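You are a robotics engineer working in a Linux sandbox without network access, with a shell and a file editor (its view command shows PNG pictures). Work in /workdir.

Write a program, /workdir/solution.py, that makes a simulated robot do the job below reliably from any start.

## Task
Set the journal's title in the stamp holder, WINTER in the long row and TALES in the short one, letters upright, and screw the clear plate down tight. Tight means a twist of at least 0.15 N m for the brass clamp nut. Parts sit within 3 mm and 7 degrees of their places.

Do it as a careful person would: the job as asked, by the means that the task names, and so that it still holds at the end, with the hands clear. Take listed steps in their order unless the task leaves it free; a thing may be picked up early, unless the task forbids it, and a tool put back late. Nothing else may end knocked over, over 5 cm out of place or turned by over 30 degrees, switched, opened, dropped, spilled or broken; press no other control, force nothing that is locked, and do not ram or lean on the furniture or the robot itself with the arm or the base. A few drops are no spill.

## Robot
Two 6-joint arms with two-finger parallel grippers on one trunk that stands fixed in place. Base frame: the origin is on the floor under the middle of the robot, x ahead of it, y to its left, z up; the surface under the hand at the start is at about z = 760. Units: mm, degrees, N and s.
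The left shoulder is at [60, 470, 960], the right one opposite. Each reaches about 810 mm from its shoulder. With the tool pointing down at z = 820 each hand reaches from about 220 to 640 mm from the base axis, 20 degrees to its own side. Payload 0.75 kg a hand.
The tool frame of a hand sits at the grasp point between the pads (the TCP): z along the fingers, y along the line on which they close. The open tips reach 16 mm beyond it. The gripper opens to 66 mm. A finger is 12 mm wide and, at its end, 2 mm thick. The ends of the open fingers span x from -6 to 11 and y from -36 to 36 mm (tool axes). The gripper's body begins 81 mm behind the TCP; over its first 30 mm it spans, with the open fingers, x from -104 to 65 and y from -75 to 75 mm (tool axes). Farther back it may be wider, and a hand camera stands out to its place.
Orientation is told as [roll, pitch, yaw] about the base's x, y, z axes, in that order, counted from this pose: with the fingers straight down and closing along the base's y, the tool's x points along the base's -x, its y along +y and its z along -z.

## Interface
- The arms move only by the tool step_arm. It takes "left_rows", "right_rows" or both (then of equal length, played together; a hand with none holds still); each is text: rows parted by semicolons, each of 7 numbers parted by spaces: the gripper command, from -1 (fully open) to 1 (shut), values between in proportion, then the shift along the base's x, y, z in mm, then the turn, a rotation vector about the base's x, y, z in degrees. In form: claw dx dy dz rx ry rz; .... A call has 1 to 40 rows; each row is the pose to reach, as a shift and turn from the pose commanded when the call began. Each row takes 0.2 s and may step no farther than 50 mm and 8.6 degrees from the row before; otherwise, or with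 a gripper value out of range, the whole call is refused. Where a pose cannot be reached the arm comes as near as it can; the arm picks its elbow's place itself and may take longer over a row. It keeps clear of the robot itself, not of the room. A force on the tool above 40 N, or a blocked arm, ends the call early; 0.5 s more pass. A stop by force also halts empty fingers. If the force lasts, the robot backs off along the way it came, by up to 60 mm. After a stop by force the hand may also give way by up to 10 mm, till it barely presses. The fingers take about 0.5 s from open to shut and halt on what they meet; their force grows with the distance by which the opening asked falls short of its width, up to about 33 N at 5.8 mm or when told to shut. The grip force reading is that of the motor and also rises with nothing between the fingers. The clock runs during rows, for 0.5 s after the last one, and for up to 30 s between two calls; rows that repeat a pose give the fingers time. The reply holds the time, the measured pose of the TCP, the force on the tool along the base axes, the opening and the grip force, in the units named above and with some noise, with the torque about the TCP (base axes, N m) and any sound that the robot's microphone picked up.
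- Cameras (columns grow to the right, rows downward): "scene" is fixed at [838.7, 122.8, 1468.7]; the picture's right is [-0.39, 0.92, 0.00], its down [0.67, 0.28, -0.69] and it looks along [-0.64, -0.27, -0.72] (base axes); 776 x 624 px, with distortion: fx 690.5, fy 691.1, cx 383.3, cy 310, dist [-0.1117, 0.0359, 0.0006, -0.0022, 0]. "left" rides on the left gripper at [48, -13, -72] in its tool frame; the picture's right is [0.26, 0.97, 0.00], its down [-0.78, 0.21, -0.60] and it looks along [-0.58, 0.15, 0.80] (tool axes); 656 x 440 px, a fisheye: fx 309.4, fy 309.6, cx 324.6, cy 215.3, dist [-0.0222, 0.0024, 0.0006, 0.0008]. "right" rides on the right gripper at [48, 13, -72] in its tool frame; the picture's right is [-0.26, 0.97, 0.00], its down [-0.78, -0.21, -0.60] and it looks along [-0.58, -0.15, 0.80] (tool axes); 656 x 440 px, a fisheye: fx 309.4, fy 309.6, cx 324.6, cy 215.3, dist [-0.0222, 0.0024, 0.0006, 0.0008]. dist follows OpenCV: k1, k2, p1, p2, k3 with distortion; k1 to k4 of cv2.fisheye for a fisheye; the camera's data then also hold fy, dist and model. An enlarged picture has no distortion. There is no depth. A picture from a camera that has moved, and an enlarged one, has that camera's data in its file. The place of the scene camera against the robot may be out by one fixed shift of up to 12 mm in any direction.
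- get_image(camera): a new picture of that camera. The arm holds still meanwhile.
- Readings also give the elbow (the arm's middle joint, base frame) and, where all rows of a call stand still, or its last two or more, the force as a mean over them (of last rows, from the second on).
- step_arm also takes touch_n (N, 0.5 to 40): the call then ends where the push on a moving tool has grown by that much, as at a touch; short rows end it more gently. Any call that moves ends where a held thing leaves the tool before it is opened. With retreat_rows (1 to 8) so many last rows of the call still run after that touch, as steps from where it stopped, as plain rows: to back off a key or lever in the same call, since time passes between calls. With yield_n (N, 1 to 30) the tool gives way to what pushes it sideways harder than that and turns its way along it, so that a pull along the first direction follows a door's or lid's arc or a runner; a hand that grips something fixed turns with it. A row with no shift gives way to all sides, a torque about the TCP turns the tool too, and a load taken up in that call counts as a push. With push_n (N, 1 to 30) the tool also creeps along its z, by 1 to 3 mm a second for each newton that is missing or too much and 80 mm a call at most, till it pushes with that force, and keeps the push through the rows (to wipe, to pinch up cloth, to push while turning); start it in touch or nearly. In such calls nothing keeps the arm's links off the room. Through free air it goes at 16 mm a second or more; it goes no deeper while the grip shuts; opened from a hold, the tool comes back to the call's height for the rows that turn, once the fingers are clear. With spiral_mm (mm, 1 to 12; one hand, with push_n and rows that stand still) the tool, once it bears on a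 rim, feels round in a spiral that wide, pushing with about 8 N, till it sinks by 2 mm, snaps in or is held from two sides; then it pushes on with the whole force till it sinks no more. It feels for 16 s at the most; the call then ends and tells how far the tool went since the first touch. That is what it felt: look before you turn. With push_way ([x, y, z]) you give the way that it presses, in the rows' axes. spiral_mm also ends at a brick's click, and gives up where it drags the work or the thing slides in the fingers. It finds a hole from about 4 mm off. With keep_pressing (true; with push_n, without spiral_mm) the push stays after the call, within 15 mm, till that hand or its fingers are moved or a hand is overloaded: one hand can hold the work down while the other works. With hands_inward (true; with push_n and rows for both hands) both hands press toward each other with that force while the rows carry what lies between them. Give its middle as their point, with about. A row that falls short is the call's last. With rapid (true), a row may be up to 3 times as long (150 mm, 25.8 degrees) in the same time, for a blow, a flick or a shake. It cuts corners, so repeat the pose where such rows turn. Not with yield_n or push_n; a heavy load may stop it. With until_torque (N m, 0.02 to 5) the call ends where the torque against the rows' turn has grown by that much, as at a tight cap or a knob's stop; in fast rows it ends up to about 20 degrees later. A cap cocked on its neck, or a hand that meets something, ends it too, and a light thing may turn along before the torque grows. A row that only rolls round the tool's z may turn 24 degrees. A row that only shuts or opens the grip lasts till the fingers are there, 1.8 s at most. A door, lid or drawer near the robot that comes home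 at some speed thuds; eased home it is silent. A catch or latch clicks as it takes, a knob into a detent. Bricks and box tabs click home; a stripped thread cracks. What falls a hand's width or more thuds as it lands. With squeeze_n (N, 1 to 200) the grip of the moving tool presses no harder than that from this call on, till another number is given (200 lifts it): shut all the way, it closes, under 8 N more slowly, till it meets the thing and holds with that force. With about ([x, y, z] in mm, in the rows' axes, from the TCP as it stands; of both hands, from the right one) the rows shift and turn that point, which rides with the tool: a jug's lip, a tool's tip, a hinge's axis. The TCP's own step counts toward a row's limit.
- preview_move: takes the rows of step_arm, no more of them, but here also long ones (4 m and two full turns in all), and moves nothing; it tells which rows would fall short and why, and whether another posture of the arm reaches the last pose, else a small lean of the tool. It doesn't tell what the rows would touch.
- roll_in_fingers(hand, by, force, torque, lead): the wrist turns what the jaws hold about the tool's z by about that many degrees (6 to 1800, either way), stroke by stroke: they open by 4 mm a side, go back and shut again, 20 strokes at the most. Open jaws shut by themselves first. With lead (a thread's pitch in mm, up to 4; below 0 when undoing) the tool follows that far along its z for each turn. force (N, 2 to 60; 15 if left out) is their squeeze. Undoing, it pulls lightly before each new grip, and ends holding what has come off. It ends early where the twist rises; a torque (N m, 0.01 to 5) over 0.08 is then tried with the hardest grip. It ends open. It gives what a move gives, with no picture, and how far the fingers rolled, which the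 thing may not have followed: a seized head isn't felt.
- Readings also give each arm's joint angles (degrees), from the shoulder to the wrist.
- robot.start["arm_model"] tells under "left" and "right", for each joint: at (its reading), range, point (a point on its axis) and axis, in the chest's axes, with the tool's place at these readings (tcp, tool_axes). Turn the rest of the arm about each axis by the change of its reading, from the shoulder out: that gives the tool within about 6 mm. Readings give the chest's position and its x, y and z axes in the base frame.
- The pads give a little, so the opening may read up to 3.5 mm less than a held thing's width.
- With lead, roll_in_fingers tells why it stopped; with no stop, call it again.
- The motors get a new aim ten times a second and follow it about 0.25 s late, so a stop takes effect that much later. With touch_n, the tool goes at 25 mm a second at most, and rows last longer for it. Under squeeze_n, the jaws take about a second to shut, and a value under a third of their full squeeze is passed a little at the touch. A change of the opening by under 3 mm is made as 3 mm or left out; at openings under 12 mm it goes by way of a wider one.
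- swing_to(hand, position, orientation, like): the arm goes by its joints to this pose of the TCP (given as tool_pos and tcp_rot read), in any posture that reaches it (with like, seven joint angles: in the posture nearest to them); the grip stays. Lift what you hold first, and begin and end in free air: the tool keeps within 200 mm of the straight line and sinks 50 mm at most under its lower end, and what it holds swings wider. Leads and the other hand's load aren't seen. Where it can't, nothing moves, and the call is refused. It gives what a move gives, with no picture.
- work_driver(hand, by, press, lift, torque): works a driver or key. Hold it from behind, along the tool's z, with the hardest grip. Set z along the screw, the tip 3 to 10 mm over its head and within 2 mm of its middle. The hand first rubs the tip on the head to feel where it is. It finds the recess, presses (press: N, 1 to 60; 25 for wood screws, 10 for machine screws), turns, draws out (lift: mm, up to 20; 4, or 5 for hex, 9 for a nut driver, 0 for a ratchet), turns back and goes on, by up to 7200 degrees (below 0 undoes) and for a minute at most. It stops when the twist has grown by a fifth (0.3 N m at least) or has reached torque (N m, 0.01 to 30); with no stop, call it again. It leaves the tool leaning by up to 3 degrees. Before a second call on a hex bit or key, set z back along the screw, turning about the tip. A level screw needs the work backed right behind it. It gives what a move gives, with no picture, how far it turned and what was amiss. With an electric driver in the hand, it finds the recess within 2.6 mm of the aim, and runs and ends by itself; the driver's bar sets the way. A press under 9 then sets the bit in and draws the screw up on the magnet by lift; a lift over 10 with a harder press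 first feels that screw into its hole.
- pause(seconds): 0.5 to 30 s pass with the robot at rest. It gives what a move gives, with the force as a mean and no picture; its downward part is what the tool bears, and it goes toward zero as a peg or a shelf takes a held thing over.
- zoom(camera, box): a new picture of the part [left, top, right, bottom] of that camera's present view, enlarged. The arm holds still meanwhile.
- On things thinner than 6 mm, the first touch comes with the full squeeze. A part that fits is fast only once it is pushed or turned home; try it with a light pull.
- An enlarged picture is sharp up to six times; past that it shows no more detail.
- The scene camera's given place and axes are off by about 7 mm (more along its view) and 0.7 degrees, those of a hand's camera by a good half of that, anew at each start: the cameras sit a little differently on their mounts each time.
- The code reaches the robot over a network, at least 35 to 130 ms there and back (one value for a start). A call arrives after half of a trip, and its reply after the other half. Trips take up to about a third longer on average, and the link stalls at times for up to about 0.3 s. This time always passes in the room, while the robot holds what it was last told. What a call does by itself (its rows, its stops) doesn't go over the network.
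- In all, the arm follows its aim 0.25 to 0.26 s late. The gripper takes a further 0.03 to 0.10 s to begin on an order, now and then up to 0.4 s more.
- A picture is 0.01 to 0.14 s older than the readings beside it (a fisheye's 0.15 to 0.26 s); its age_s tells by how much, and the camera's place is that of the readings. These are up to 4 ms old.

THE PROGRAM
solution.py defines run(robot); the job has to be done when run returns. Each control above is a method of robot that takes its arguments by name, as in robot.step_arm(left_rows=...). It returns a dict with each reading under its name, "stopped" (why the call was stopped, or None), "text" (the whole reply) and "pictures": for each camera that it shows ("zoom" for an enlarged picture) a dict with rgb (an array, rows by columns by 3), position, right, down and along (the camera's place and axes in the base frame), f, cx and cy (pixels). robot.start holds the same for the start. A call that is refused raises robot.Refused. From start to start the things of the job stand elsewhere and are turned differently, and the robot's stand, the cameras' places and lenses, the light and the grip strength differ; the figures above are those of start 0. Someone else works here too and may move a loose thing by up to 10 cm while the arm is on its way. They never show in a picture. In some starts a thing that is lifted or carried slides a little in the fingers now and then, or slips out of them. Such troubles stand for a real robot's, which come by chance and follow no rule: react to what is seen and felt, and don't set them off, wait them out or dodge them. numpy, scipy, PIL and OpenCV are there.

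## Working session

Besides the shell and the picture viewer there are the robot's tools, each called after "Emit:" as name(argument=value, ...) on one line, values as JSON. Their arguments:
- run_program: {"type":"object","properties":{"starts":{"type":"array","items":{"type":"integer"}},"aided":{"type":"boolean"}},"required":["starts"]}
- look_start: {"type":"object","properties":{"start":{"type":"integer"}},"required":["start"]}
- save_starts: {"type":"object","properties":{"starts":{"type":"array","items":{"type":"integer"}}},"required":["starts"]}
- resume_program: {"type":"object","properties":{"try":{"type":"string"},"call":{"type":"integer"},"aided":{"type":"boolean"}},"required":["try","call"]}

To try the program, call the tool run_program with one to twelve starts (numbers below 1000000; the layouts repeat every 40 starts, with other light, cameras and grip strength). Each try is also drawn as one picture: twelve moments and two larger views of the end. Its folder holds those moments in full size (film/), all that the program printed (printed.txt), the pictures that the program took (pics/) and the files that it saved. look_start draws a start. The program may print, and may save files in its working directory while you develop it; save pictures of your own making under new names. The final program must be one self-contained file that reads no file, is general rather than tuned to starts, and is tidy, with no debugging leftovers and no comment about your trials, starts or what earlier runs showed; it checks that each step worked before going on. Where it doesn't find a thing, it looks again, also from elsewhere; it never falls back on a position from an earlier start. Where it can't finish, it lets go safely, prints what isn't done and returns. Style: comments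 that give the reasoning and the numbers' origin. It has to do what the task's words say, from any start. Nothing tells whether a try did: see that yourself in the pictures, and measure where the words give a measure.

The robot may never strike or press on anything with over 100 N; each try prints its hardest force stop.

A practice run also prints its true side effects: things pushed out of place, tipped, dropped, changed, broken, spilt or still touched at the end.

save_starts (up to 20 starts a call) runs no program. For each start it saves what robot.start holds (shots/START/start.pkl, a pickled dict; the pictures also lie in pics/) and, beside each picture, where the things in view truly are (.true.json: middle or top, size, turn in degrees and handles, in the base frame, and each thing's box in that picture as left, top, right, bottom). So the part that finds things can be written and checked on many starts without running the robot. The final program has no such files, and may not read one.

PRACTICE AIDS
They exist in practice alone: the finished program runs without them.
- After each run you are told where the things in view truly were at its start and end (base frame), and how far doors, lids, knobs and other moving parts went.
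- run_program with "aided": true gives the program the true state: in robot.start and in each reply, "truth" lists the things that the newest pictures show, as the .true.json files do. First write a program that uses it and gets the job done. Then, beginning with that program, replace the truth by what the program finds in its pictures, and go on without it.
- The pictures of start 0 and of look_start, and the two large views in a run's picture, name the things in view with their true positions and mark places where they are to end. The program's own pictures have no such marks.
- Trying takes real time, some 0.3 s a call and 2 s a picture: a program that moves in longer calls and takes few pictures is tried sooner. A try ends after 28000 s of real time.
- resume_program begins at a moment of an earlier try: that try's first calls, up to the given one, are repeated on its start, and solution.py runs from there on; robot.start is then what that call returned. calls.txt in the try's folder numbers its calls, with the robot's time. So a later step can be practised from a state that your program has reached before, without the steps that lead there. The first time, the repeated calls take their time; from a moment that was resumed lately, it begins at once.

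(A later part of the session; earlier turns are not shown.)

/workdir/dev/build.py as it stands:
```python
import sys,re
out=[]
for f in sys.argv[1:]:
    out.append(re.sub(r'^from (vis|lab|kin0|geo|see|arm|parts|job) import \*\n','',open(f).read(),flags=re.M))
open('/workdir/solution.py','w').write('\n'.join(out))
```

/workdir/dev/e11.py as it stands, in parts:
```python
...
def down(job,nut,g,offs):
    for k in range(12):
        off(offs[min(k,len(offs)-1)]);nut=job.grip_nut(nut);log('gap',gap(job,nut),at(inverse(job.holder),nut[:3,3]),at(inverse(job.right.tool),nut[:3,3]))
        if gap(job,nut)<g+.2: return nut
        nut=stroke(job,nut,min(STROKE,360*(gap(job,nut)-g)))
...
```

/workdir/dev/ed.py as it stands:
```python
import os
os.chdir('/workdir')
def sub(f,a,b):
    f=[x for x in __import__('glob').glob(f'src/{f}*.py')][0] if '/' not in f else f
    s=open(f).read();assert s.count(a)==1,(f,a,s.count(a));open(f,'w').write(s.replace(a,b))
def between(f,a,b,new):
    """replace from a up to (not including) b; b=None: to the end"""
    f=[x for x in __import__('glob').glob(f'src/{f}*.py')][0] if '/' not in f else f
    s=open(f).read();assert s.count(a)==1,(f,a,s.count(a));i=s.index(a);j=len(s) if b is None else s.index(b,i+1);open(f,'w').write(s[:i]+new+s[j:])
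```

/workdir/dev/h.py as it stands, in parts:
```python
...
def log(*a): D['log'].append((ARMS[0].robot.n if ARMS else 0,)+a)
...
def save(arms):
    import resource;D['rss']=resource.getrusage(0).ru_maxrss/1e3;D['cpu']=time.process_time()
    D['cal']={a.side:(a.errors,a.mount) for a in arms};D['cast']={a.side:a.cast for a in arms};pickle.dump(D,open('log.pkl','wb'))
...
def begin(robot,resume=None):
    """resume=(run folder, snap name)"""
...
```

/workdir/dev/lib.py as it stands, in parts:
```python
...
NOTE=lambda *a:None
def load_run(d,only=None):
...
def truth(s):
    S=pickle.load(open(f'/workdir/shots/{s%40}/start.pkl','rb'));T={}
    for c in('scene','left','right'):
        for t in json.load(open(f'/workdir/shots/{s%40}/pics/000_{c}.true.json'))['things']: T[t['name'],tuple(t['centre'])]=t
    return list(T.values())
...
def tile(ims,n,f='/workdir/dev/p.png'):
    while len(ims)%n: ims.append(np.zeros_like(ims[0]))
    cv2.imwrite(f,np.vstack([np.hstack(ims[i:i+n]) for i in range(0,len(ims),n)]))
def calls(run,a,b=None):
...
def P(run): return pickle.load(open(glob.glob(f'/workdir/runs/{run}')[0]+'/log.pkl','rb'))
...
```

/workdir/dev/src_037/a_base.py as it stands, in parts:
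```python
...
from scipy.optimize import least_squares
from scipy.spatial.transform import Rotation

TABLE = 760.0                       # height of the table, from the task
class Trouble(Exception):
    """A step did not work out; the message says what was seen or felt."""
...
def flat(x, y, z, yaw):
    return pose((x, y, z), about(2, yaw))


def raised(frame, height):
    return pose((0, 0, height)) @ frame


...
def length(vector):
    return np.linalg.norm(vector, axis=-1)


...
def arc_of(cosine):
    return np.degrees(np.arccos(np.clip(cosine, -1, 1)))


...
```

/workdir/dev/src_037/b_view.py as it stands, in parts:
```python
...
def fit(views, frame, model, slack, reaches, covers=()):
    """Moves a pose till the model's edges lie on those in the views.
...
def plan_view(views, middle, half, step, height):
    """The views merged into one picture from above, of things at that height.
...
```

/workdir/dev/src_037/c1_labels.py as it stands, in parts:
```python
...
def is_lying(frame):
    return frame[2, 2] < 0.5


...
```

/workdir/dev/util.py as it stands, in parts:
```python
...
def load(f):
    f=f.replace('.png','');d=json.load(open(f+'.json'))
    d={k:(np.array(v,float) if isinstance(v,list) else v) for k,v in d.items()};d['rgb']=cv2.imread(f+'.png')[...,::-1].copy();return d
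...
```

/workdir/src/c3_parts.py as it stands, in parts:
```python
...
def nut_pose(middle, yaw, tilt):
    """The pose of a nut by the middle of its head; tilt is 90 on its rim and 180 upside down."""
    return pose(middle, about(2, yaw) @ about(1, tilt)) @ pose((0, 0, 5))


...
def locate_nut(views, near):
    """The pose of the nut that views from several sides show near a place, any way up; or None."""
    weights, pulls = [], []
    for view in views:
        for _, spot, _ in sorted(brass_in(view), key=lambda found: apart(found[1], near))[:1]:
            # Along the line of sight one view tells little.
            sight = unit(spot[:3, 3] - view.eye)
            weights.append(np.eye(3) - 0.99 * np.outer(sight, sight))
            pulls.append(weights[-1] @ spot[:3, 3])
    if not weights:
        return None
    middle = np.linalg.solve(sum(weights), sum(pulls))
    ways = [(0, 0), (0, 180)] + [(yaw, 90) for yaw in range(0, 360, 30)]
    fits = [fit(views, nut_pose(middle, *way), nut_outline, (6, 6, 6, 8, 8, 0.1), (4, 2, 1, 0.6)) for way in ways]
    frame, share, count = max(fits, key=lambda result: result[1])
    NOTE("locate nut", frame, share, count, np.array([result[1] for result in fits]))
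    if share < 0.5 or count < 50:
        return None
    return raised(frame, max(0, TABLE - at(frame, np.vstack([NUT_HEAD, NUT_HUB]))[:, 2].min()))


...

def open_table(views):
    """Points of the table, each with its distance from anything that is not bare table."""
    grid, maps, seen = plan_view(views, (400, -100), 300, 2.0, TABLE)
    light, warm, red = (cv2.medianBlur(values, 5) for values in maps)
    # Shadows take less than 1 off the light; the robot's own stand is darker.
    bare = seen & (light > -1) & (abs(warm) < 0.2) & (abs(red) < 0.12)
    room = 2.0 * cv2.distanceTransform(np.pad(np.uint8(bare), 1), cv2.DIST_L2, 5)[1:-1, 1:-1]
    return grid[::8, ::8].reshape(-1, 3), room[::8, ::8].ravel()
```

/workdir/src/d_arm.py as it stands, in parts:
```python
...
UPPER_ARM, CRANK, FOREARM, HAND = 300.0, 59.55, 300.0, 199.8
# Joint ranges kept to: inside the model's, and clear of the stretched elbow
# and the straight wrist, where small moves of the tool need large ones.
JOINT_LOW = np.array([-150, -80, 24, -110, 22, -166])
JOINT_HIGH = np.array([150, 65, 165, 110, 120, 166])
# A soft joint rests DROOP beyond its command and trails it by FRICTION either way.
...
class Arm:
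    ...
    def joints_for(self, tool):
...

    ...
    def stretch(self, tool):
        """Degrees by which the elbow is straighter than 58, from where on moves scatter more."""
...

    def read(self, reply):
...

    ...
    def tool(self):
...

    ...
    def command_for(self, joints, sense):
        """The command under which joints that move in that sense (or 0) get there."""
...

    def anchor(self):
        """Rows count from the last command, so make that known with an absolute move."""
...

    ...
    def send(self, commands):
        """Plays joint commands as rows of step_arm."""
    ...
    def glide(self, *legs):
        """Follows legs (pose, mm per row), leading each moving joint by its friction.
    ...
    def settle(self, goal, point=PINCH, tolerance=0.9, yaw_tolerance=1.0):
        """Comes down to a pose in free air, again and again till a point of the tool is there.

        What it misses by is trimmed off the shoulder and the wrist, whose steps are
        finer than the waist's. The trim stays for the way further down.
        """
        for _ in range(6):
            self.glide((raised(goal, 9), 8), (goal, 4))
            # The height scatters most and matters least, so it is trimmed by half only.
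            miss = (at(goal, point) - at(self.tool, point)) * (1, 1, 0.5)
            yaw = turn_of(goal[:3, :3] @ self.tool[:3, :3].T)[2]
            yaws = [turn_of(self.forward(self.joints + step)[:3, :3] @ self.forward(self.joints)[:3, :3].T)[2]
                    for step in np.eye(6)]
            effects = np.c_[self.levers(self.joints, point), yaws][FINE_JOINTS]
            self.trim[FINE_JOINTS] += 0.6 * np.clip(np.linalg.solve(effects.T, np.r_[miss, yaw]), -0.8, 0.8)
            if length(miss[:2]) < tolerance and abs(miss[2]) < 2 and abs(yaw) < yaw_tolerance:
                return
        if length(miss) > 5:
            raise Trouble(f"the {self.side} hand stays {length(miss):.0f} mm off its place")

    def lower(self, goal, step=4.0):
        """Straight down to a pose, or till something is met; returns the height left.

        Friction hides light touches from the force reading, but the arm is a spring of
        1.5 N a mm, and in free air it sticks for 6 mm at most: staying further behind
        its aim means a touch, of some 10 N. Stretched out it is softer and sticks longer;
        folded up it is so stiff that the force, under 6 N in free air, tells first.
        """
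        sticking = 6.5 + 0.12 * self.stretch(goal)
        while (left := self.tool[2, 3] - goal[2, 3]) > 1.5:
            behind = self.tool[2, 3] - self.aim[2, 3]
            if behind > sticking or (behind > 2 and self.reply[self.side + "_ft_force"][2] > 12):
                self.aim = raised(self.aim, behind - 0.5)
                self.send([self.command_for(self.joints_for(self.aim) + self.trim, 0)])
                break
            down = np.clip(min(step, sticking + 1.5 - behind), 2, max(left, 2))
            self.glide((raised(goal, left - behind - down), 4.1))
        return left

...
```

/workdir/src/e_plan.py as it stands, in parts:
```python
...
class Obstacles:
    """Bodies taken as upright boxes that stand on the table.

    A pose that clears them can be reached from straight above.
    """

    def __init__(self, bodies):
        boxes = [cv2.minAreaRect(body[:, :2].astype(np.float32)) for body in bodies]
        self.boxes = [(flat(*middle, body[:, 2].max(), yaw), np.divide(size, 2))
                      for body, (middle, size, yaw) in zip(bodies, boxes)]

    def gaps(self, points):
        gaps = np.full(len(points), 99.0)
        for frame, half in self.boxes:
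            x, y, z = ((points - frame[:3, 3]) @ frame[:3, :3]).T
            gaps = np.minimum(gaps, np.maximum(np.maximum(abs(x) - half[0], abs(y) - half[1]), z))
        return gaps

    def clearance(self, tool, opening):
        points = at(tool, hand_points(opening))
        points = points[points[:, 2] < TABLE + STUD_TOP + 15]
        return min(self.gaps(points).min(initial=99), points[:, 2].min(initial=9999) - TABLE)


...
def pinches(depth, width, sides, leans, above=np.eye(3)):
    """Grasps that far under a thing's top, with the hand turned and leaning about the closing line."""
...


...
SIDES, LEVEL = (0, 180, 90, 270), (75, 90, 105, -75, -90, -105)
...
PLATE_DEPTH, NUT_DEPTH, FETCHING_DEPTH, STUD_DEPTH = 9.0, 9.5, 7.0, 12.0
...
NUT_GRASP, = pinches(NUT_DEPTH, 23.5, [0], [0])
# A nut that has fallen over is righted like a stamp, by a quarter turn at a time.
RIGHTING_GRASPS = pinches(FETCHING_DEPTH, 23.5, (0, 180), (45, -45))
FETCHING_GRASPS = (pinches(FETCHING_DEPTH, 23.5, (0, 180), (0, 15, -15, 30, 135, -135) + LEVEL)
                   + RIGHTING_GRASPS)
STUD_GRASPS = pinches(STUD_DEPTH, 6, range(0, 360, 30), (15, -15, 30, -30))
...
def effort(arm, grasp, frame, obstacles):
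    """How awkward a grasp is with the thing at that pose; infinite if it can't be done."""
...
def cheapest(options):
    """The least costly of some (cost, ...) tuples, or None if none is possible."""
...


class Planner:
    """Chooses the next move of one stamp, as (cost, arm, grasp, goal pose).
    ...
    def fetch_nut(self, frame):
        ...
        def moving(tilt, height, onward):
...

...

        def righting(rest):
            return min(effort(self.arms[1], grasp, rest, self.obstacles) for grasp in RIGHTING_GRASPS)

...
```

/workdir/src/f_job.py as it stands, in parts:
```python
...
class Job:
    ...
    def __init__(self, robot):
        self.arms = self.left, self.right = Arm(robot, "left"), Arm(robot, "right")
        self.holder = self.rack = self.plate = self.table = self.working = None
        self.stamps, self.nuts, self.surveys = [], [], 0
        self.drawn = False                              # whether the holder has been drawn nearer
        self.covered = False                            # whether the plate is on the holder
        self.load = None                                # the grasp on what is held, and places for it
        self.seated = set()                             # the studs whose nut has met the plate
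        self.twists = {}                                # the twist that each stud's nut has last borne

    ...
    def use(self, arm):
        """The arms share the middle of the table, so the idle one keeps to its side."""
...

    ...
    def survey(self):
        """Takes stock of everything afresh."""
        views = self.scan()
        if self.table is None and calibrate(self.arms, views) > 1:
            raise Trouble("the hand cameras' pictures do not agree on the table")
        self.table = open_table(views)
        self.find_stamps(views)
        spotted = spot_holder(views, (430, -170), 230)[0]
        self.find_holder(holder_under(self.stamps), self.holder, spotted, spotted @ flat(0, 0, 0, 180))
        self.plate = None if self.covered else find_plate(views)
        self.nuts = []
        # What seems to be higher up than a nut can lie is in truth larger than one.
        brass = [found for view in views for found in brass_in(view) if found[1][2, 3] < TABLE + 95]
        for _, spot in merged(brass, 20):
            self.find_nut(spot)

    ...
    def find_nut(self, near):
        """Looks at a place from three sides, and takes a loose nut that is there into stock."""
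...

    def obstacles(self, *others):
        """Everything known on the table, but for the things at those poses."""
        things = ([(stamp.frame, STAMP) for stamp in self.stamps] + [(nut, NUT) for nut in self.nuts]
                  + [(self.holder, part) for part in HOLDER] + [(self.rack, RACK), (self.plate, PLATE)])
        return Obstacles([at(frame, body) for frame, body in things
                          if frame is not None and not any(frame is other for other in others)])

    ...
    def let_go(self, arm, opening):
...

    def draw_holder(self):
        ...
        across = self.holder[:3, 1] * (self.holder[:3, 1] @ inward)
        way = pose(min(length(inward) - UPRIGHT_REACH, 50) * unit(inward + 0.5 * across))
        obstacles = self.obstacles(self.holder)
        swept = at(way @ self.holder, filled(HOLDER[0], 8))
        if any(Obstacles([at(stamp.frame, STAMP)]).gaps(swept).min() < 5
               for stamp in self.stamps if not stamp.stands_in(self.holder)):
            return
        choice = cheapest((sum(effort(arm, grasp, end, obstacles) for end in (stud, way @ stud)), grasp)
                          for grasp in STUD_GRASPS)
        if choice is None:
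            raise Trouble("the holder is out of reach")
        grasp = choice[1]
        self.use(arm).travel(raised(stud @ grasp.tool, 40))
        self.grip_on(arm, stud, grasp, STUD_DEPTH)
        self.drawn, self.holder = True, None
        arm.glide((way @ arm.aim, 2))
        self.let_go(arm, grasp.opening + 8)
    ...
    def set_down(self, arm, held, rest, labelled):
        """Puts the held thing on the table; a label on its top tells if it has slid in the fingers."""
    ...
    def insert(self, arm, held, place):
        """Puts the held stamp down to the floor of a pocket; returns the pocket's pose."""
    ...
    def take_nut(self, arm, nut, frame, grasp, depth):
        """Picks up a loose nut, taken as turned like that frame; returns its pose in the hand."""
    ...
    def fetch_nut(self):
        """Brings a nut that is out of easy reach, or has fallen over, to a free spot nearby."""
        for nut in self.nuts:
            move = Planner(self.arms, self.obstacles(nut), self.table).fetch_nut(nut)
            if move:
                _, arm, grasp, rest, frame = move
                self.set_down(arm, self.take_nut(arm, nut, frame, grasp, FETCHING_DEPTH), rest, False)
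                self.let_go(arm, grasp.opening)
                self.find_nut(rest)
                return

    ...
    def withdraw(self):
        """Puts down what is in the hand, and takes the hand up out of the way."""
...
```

View /workdir/dev/p.png

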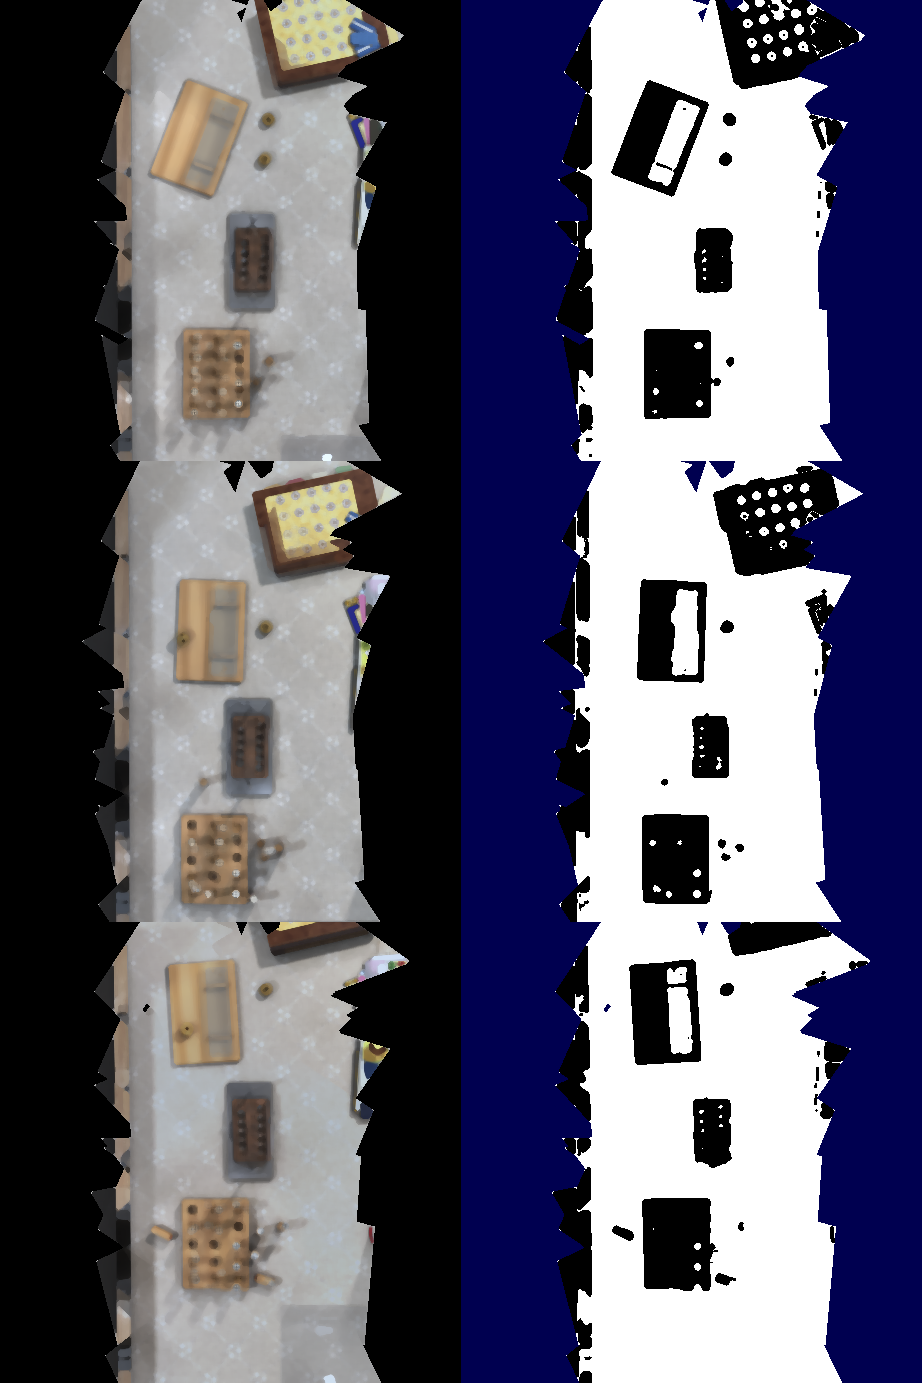

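```bash
cd /workdir/dev; python3 - <<'E'
from lib import *
for t in truth(11):
    if 'stamp' not in t['name'] or 'holder' in t['name']: print(t['name'],t['centre'],t.get('size'))
E
cat > t_ot.py <<'E'
from lib import *
ims=[]
for r in ('040_start371','040_start393','040_start363','040_start388','040_start366','040_start378'):
    D,A,V=load_run(r,lambda i,p:'scan' in p['extra']['who'] and i<30)
    V=[v for v in V][:20]
    grid,maps,seen=plan_view(V,(400,-200),400,2.0,TABLE)
    light,warm,red=(cv2.medianBlur(v,5) for v in maps)
    bare=seen&(light>-1)&(abs(warm)<.2)&(abs(red)<.12)
    wood=(light>-.7)&(warm>0)&(abs(warm-2.2*red)<.2)
    im=np.clip(np.dstack([np.exp(light)*180*np.exp(-warm/2),np.exp(light)*180*np.exp(warm/2-red),np.exp(light)*180*np.exp(warm/2)]),0,255).astype(np.uint8)*seen[...,None]
    c=seen&~bare&~wood
    for p in np.argwhere(c[::8,::8]): cv2.circle(im,(int(p[1])*8,int(p[0])*8),2,(0,0,255),-1)
    ims+=[im]
tile(ims,3)
E
python3 t_ot.py
```

```text
clear clamp plate [363.0, -375.0, 779.0] [180.0, 54.0, 6.0]
brass clamp nut [466.0, -342.0, 767.0] [24.0, 23.0, 14.0]
brass clamp nut [474.0, -422.0, 767.0] [24.0, 23.0, 14.0]
```

View /workdir/dev/p.png

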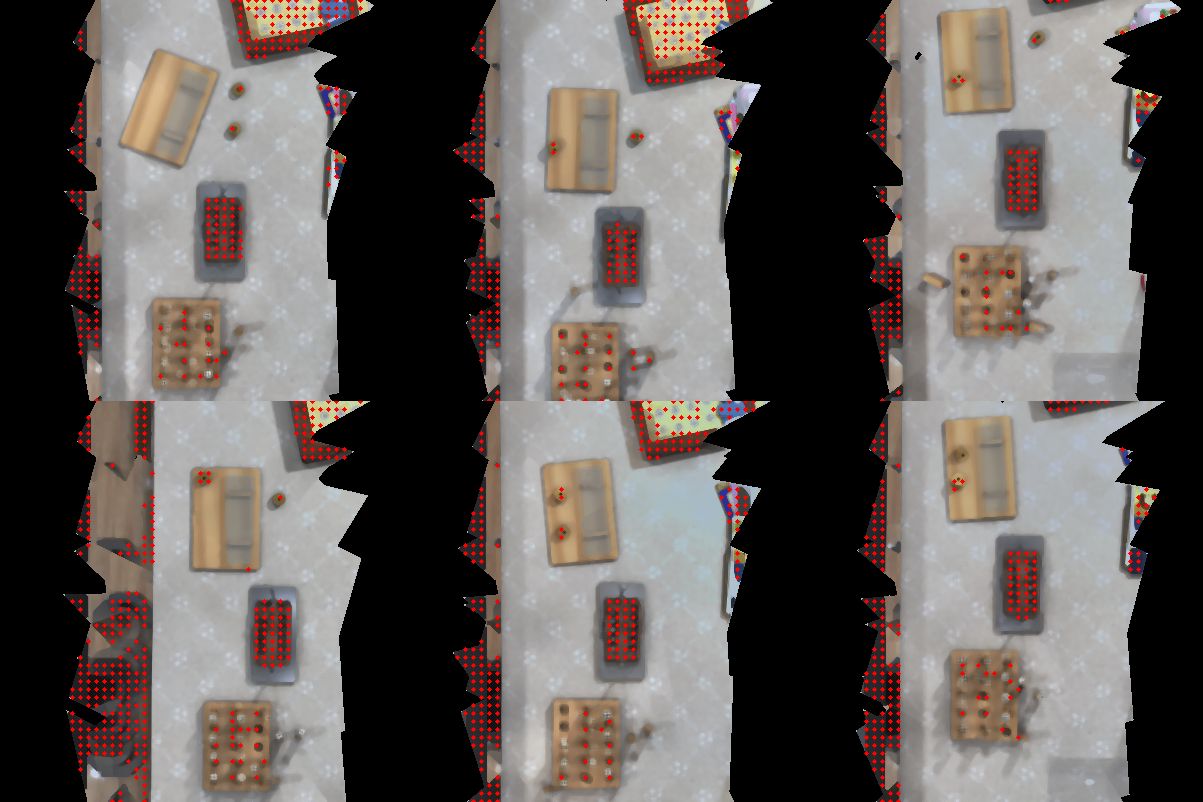

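```bash
cd /workdir/dev; cat > t_el.py <<'E'
from lib import *
rows=[]
for d in sorted(glob.glob('/workdir/runs/0[34]*_start*/log.pkl')):
    r=d.split('/')[-2]
    try: D,A,_=load_run(r,lambda i,p:False)
    except Exception: continue
    best=None
    for c in D['calls']:
        n,k,rep,t=c[:4]
        if k!='step_arm': continue
        bad=[x for x in rep if 'out of reach' in x]
        if bad:
            a=A['right' if 'right' in bad[0] else 'left'];a.read(rep);g=c[6][a.side]
            print(r,n,c[5][:4],'at',a.tool[:3,3].round(),a.joints.round(),'aim',g[:3,3].round(),a.joints_for(g).round(),str(rep[bad[0]])[:120])
        elif 'right_tool_pos' in rep:
            a=A['right'];a.read(rep)
            if a.joints[2]>150: rows.append((a.joints[2].round(),r,n,a.tool[:3,3].round(),a.joints.round()))
rows.sort(key=lambda x:-x[0]);seen=set()
for x in rows:
    if x[1] not in seen and len(seen)<10: seen.add(x[1]);print(*x)
E
python3 t_el.py
```

```text
040_start362 433 ['glide', 'travel', 'find_nut', 'survey'] at [ 225. -432.  884.] [  18.  -38.  159.   -5.   43. -156.] aim [ 225. -432.  854.] [  18.  -31.  163.   -7.   32. -157.] row 37 (row 37: the arm would meet the robot's body; short by 1.0 mm and 3.0 degrees)
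040_start362 547 ['glide', 'travel', 'find_nut', 'survey'] at [ 226. -432.  885.] [  18.  -37.  158.   -5.   43. -158.] aim [ 226. -432.  854.] [  18.  -31.  162.   -7.   32. -157.] row 38 (row 38: the arm would meet the robot's body; short by 12.0 mm and 1.0 degrees)
159.0 040_start362 435 [ 224. -432.  884.] [  18.  -38.  159.   -5.   43. -155.]
151.0 040_start393 710 [ 233. -352.  861.] [ 22. -16. 151.  19.  41.  95.]
```

```bash
cd /workdir/dev; python3 - <<'E'
from ed import *
sub('d_','''# Joint ranges kept to: inside the model's, and clear of the stretched elbow
# and the straight wrist, where small moves of the tool need large ones.''','''# Joint ranges kept to: inside the model's, clear of the stretched elbow and the straight
# wrist, where small moves of the tool need large ones, and of folding onto the trunk.''')
sub('d_','JOINT_HIGH = np.array([150, 65, 165,','JOINT_HIGH = np.array([150, 65, 154,')
sub('d_','''            self.glide((raised(goal, 9), 8), (goal, 4))
''','''            self.glide((raised(goal, 9), 8), (goal, 4))
            if self.is_pressing():
                raise Trouble(f"the {self.side} hand met something where there should be air")
''')
between('d_','    def lower(self','            down = np.clip','''    def is_pressing(self):
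        """Whether the hand bears down hard: friction reads as under 6 N in free air."""
        return self.tool[2, 3] - self.aim[2, 3] > 2 and self.reply[self.side + "_ft_force"][2] > 12

    def lower(self, goal, step=4.0):
        """Straight down to a pose, or till something is met; returns the height left.

        Friction hides light touches from the force reading, but the arm is a spring of
        1.5 N a mm, and in free air it sticks for 6 mm at most: staying further behind
        its aim means a touch, of some 10 N. Stretched out it is softer and sticks longer;
        folded up it is so stiff that the force tells first.
        """
        sticking = 6.5 + 0.12 * self.stretch(goal)
        while (left := self.tool[2, 3] - goal[2, 3]) > 1.5:
            behind = self.tool[2, 3] - self.aim[2, 3]
            if behind > sticking or self.is_pressing():
                self.aim = raised(self.aim, behind - 0.5)
                self.send([self.command_for(self.joints_for(self.aim) + self.trim, 0)])
                break
''')
between('c3','    frame, share, count = max(fits, key=lambda result: result[1])\n    NOTE("locate','    return raised(frame, max(0','''    frame, _, count = max(fits, key=lambda result: result[1] * (result[2] > 50))
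    # Each view alone has 0.77 and more of a true nut's outline, and about 0.5 of glitter on a card.
    shares = [fit([view], frame, nut_outline, (2, 2, 2, 2, 2, 0.1), (2, 1, 0.6))[1] for view in views]
    NOTE("locate nut", frame, np.median(shares), count, np.array([result[1] for result in fits]))
    if np.median(shares) < 0.73 or count <= 50:
        return None
''')
between('c3','def open_table',None,'''def open_table(views):
    """Points of the table, each with its distance from anything that is not bare table;
    and those of them that are under something other than a low wooden slab."""
    grid, maps, seen = plan_view(views, (400, -200), 400, 2.0, TABLE)
    light, warm, red = (cv2.medianBlur(values, 5) for values in maps)
    # Shadows take less than 1 off the light; the robot's own stand is darker.
    bare = seen & (light > -1) & (abs(warm) < 0.2) & (abs(red) < 0.12)
    wood = (light > -0.7) & (warm > 0) & (abs(warm - 2.2 * red) < 0.2)
    room = 2.0 * cv2.distanceTransform(np.pad(np.uint8(bare), 1), cv2.DIST_L2, 5)[1:-1, 1:-1]
    points = grid[::8, ::8].reshape(-1, 3)
    return (points, room[::8, ::8].ravel()), points[(seen & ~bare & ~wood)[::8, ::8].ravel()]
''')
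sub('a_','from scipy.spatial.transform','from scipy.spatial import KDTree\nfrom scipy.spatial.transform')
between('e_','    A pose that clears them','    def clearance','''    A pose that clears them can be reached from straight above. Clutter is points, 16 mm
    apart, under things of unknown shape; the highest of those, the journal, has 45 mm.
    """

    def __init__(self, bodies, clutter=()):
        boxes = [cv2.minAreaRect(body[:, :2].astype(np.float32)) for body in bodies]
        self.boxes = [(flat(*middle, body[:, 2].max(), yaw), np.divide(size, 2))
                      for body, (middle, size, yaw) in zip(bodies, boxes)]
        self.clutter = KDTree(clutter[:, :2]) if len(clutter) else None

    def gaps(self, points):
        gaps = np.full(len(points), 99.0)
        if self.clutter is not None:
            gaps = np.maximum(self.clutter.query(points[:, :2])[0] - 11, points[:, 2] - TABLE - 45)
        for frame, half in self.boxes:
            x, y, z = ((points - frame[:3, 3]) @ frame[:3, :3]).T
            gaps = np.minimum(gaps, np.maximum(np.maximum(abs(x) - half[0], abs(y) - half[1]), z))
        return gaps

''')
sub('e_','''FETCHING_GRASPS = (pinches(FETCHING_DEPTH, 23.5, (0, 180), (0, 15, -15, 30, 135, -135) + LEVEL)
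                   + RIGHTING_GRASPS)''','''FETCHING_GRASPS = (pinches(FETCHING_DEPTH, 23.5, (0, 180), (0, 15, -15, 30, 135, -135) + LEVEL)
                   + RIGHTING_GRASPS + pinches(5, 23.5, [0], [180]))''')
between('e_','        def righting(rest)',None,'''        def tipping(leans):
            grasps = pinches(FETCHING_DEPTH, 23.5, (0, 180), leans)
            return lambda rest: min(effort(self.arms[1], grasp, rest, self.obstacles) for grasp in grasps)

        # The head's middle is 9 mm high if the nut is upright, 12 mm on its rim and 5 mm upside down.
        return moving(0, 9, taking) or moving(90, 12, tipping((45, -45))) or moving(180, 5, tipping((135, -135)))
''')
between('e_','# A nut that has fallen over','STUD_GRASPS','''# A nut that has fallen over is righted like a stamp, by a quarter turn at a time.
FETCHING_GRASPS = (pinches(FETCHING_DEPTH, 23.5, (0, 180), (0, 15, -15, 30, 45, -45, 135, -135) + LEVEL)
                   + pinches(5, 23.5, [0], [180]))
''')
sub('f_','self.holder = self.rack = self.plate = self.table = self.working = None','self.holder = self.rack = self.plate = self.table = self.clutter = self.working = None')
sub('f_','self.table = open_table(views)','self.table, self.clutter = open_table(views)')
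sub('f_','def obstacles(self, *others):','def obstacles(self, *others, clutter=()):')
sub('f_','if frame is not None and not any(frame is other for other in others)])','if frame is not None and not any(frame is other for other in others)], clutter)')
sub('f_','''            move = Planner(self.arms, self.obstacles(nut), self.table).fetch_nut(nut)
''','''            # A nut may have rolled anywhere, also close to things that have no part in the job.
            clutter = self.clutter[length(self.clutter - nut[:3, 3]) > 45]
            move = Planner(self.arms, self.obstacles(nut, clutter=clutter), self.table).fetch_nut(nut)
''')
E
python3 - <<'E'
import json,glob
for f in ['/workdir/shots/11/pics/000_scene.true.json']:
    for t in json.load(open(f))['things']: print(t['name'],t['centre'],t.get('size')) if 'stamp' not in t['name'] else None
E
cd /workdir/dev; python3 -c "
from lib import *
calls('040_start371',419,427)"
```

```text
clear clamp plate [363.0, -375.0, 779.0] [180.0, 54.0, 6.0]
brass clamp nut [466.0, -342.0, 767.0] [24.0, 23.0, 14.0]
brass clamp nut [474.0, -422.0, 767.0] [24.0, 23.0, 14.0]
419 step 1010.1 glide/travel/take_nut l [299.9 361.9 960.4] d[-0.1  0.   0.4] rot0.1 w66.1 F[0.2, 0.2, 0.0] r [ 479.5 -469.   811. ] d[-1.1 -0.5 -2.2] rot0.4 w49.9 F[-0.5, -0.7, -1.1] 
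420 step 1011.3 grip/grip_on/take r [ 479.6 -469.   811.2] d[-1.  -0.5 -2. ] rot0.4 w31.9 F[0.3, -0.6, -2.0] 
421 step 1013.3 glide/settle/reach_down r [ 485.2 -467.9  802.8] d[ 4.6  0.7 10.6] rot1.7 w31.9 F[-9.2, 0.7, 13.1] 
422 step 1015.2 glide/settle/reach_down r [ 484.4 -469.   802.8] d[ 3.8 -0.5 10.6] rot1.2 w31.9 F[-5.5, 0.9, 14.1] 
423 step 1017.2 glide/settle/reach_down r [ 484.  -469.6  803. ] d[ 3.4 -1.1 10.8] rot0.9 w31.9 F[-6.0, 1.4, 17.8] 
424 step 1019.2 glide/settle/reach_down r [ 483.3 -470.3  803.6] d[ 2.7 -1.8 11.4] rot0.7 w31.9 F[-10.0, 1.1, 21.6] 
425 step 1021.1 glide/settle/reach_down r [ 484.3 -469.4  803.9] d[ 3.7 -0.9 11.6] rot0.7 w31.9 F[-5.5, 0.9, 25.1] 
426 step 1023.1 glide/settle/reach_down r [ 484.1 -469.6  804.1] d[ 3.5 -1.1 11.8] rot0.5 w31.9 F[-9.7, 0.5, 26.7] 
427 step 1024.5 grip/let_go/withdraw 
```

```bash
cd /workdir/dev; python3 - <<'E'
import json,glob,collections
N=collections.defaultdict(list)
for f in glob.glob('/workdir/shots/*/pics/*.true.json'):
    for t in json.load(open(f))['things']:
        if 'letter' not in t['name']: N[t['name']].append((t['centre'],t.get('size')))
for k,v in N.items(): print(k,len(v),v[0])
E
python3 - <<'E'
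import sys;sys.path.insert(0,'/workdir/dev')
from lib import *
D=P('040_start371');S=set()
for c in D['calls']:
    T=c[4]
    if T:
        for t in (T['things'] if isinstance(T,dict) else T):
            if 'letter' not in t['name'] and t['name'] not in S: S.add(t['name']);print(t['name'],t['centre'],t.get('size'))
E
```

```text
clear clamp plate 120 ([380.0, -477.0, 779.0], [180.0, 54.0, 6.0])
brass clamp nut 240 ([315.0, -439.0, 775.0], [24.0, 23.0, 14.0])
stamp holder 24 ([440.0, -240.0, 793.0], [190.0, 90.0, 66.0])
clear clamp plate [363.0, -375.0, 779.0] [180.0, 54.0, 6.0]
brass clamp nut [466.0, -342.0, 767.0] [24.0, 23.0, 14.0]
small parts board [337.0, -385.0, 768.0] [200.0, 132.0, 16.0]
clear plastic bag [651.0, 316.0, 762.0] None
pink journaling card [512.0, 495.0, 760.0] [127.0, 89.0, 0.0]
stamp holder [440.0, -140.0, 793.0] [190.0, 90.0, 66.0]
journal cover [582.0, -585.0, 799.0] None
brown junk journal [588.0, -592.0, 779.0] [175.0, 230.0, 38.0]
third journal page [577.0, -585.0, 795.0] None
front leaf of the bethlehem card [712.0, -289.0, 772.0] None
flap of the cream envelope [748.0, -287.0, 770.0] None
yellow bookmark string [699.0, -520.0, 768.0] None
bethlehem card [712.0, -289.0, 771.0] [118.0, 158.0, 0.0]
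front leaf of the blue best-wishes card [740.0, -406.0, 763.0] None
blue best-wishes card [740.0, -406.0, 763.0] [127.0, 192.0, 0.0]
front leaf of the birthday card [754.0, -393.0, 765.0] None
front leaf of the gold-bordered star card [735.0, -232.0, 768.0] None
```

```bash
cd /workdir/dev; cat > e13.py <<'E'
def tumble(job,nut,tilt,height,rng):
    clutter=job.clutter[length(job.clutter-nut[:3,3])>45]
    P=Planner(job.arms,job.obstacles(nut,clutter=clutter),job.table);pts,room=job.table
    pts=pts[(np.minimum(room,P.obstacles.gaps(pts))>26)&(pts[:,1]<0)&(pts[:,0]>250)&(pts[:,0]<570)]
    for k in range(12):
        p=pts[rng.integers(len(pts))]
        rests=[nut_pose((*p[:2],TABLE+height),yaw,tilt) for yaw in range(0,360,30)]
        starts=[nut@flat(0,0,0,s) for s in range(0,360,30)]
        m=cheapest(mv+(s,) for s in starts for mv in [P.move(s,rests,lambda r:0,FETCHING_GRASPS)] if mv)
        if m: break
    else: raise Trouble('no tumble')
    _,arm,grasp,rest,frame=m;log('tumble',rest,arm.side)
    job.set_down(arm,job.take_nut(arm,nut,frame,grasp,FETCHING_DEPTH),rest,False);job.let_go(arm,grasp.opening);job.find_nut(rest)
def tilts(job): return [int(arc_of(n[2,2])) for n in job.nuts]
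def trial(job,k,steps,rng):
    job.nuts.sort(key=lambda n:-n[2,3]);others=[n for n in job.nuts if is_lying(n)]
    up=[n for n in job.nuts if not is_lying(n)]
    if not up: return
    keep=[n for n in job.nuts if n is not up[0]];nut=up[0]
    for tilt,h in [(90,12),(180,5)][:steps]:
        tumble(job,nut,tilt,h,rng);new=[n for n in job.nuts if not any(n is o for o in keep)]
        if not new: print('lost');return
        nut=new[0]
    print('made',int(arc_of(nut[2,2])),end=' ')
    for _ in range(3):
        if not is_lying(nut): break
        job.nuts.sort(key=lambda n:n is not nut);log('fetch',nut);t=time.process_time();all_=job.nuts
        clutter=job.clutter[length(job.clutter-nut[:3,3])>45]
        if Planner(job.arms,job.obstacles(nut,clutter=clutter),job.table).fetch_nut(nut) is None: print('nomove');return
        log('planned',time.process_time()-t);job.fetch_nut()
        new=[n for n in job.nuts if not any(n is o for o in keep)]
        if not new: print('lost');return
        nut=new[0];print('->',int(arc_of(nut[2,2])),end=' ')
    print()
def guarded(job,f,*a):
    try: f(*a)
    except (Trouble,job.right.robot.Refused) as t:
        log('trouble',str(t));print('T',str(t)[:50])
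        with contextlib.suppress(Trouble,job.right.robot.Refused): job.withdraw()
        job.survey()
def run(robot):
    job=begin(robot);rng=np.random.default_rng(int(robot.start['right_tool_pos'][0]*10))
    try:
        for arm in job.arms: job.use(arm).anchor()
        job.survey();print(tilts(job))
        for k,steps in enumerate((1,2,2)): guarded(job,trial,job,k,steps,rng)
        print(tilts(job))
    except Exception: print(traceback.format_exc()[-500:])
    finally: save(job.arms)
E
python3 build.py ../src/*.py h.py e13.py; grep -n "def is_lying" -A4 ../src/*.py
```

```text
../src/c1_labels.py:163:def is_lying(frame):
../src/c1_labels.py-164-    return frame[2, 2] < 0.5
../src/c1_labels.py-165-
../src/c1_labels.py-166-
../src/c1_labels.py-167-def middle_of(frame):
```

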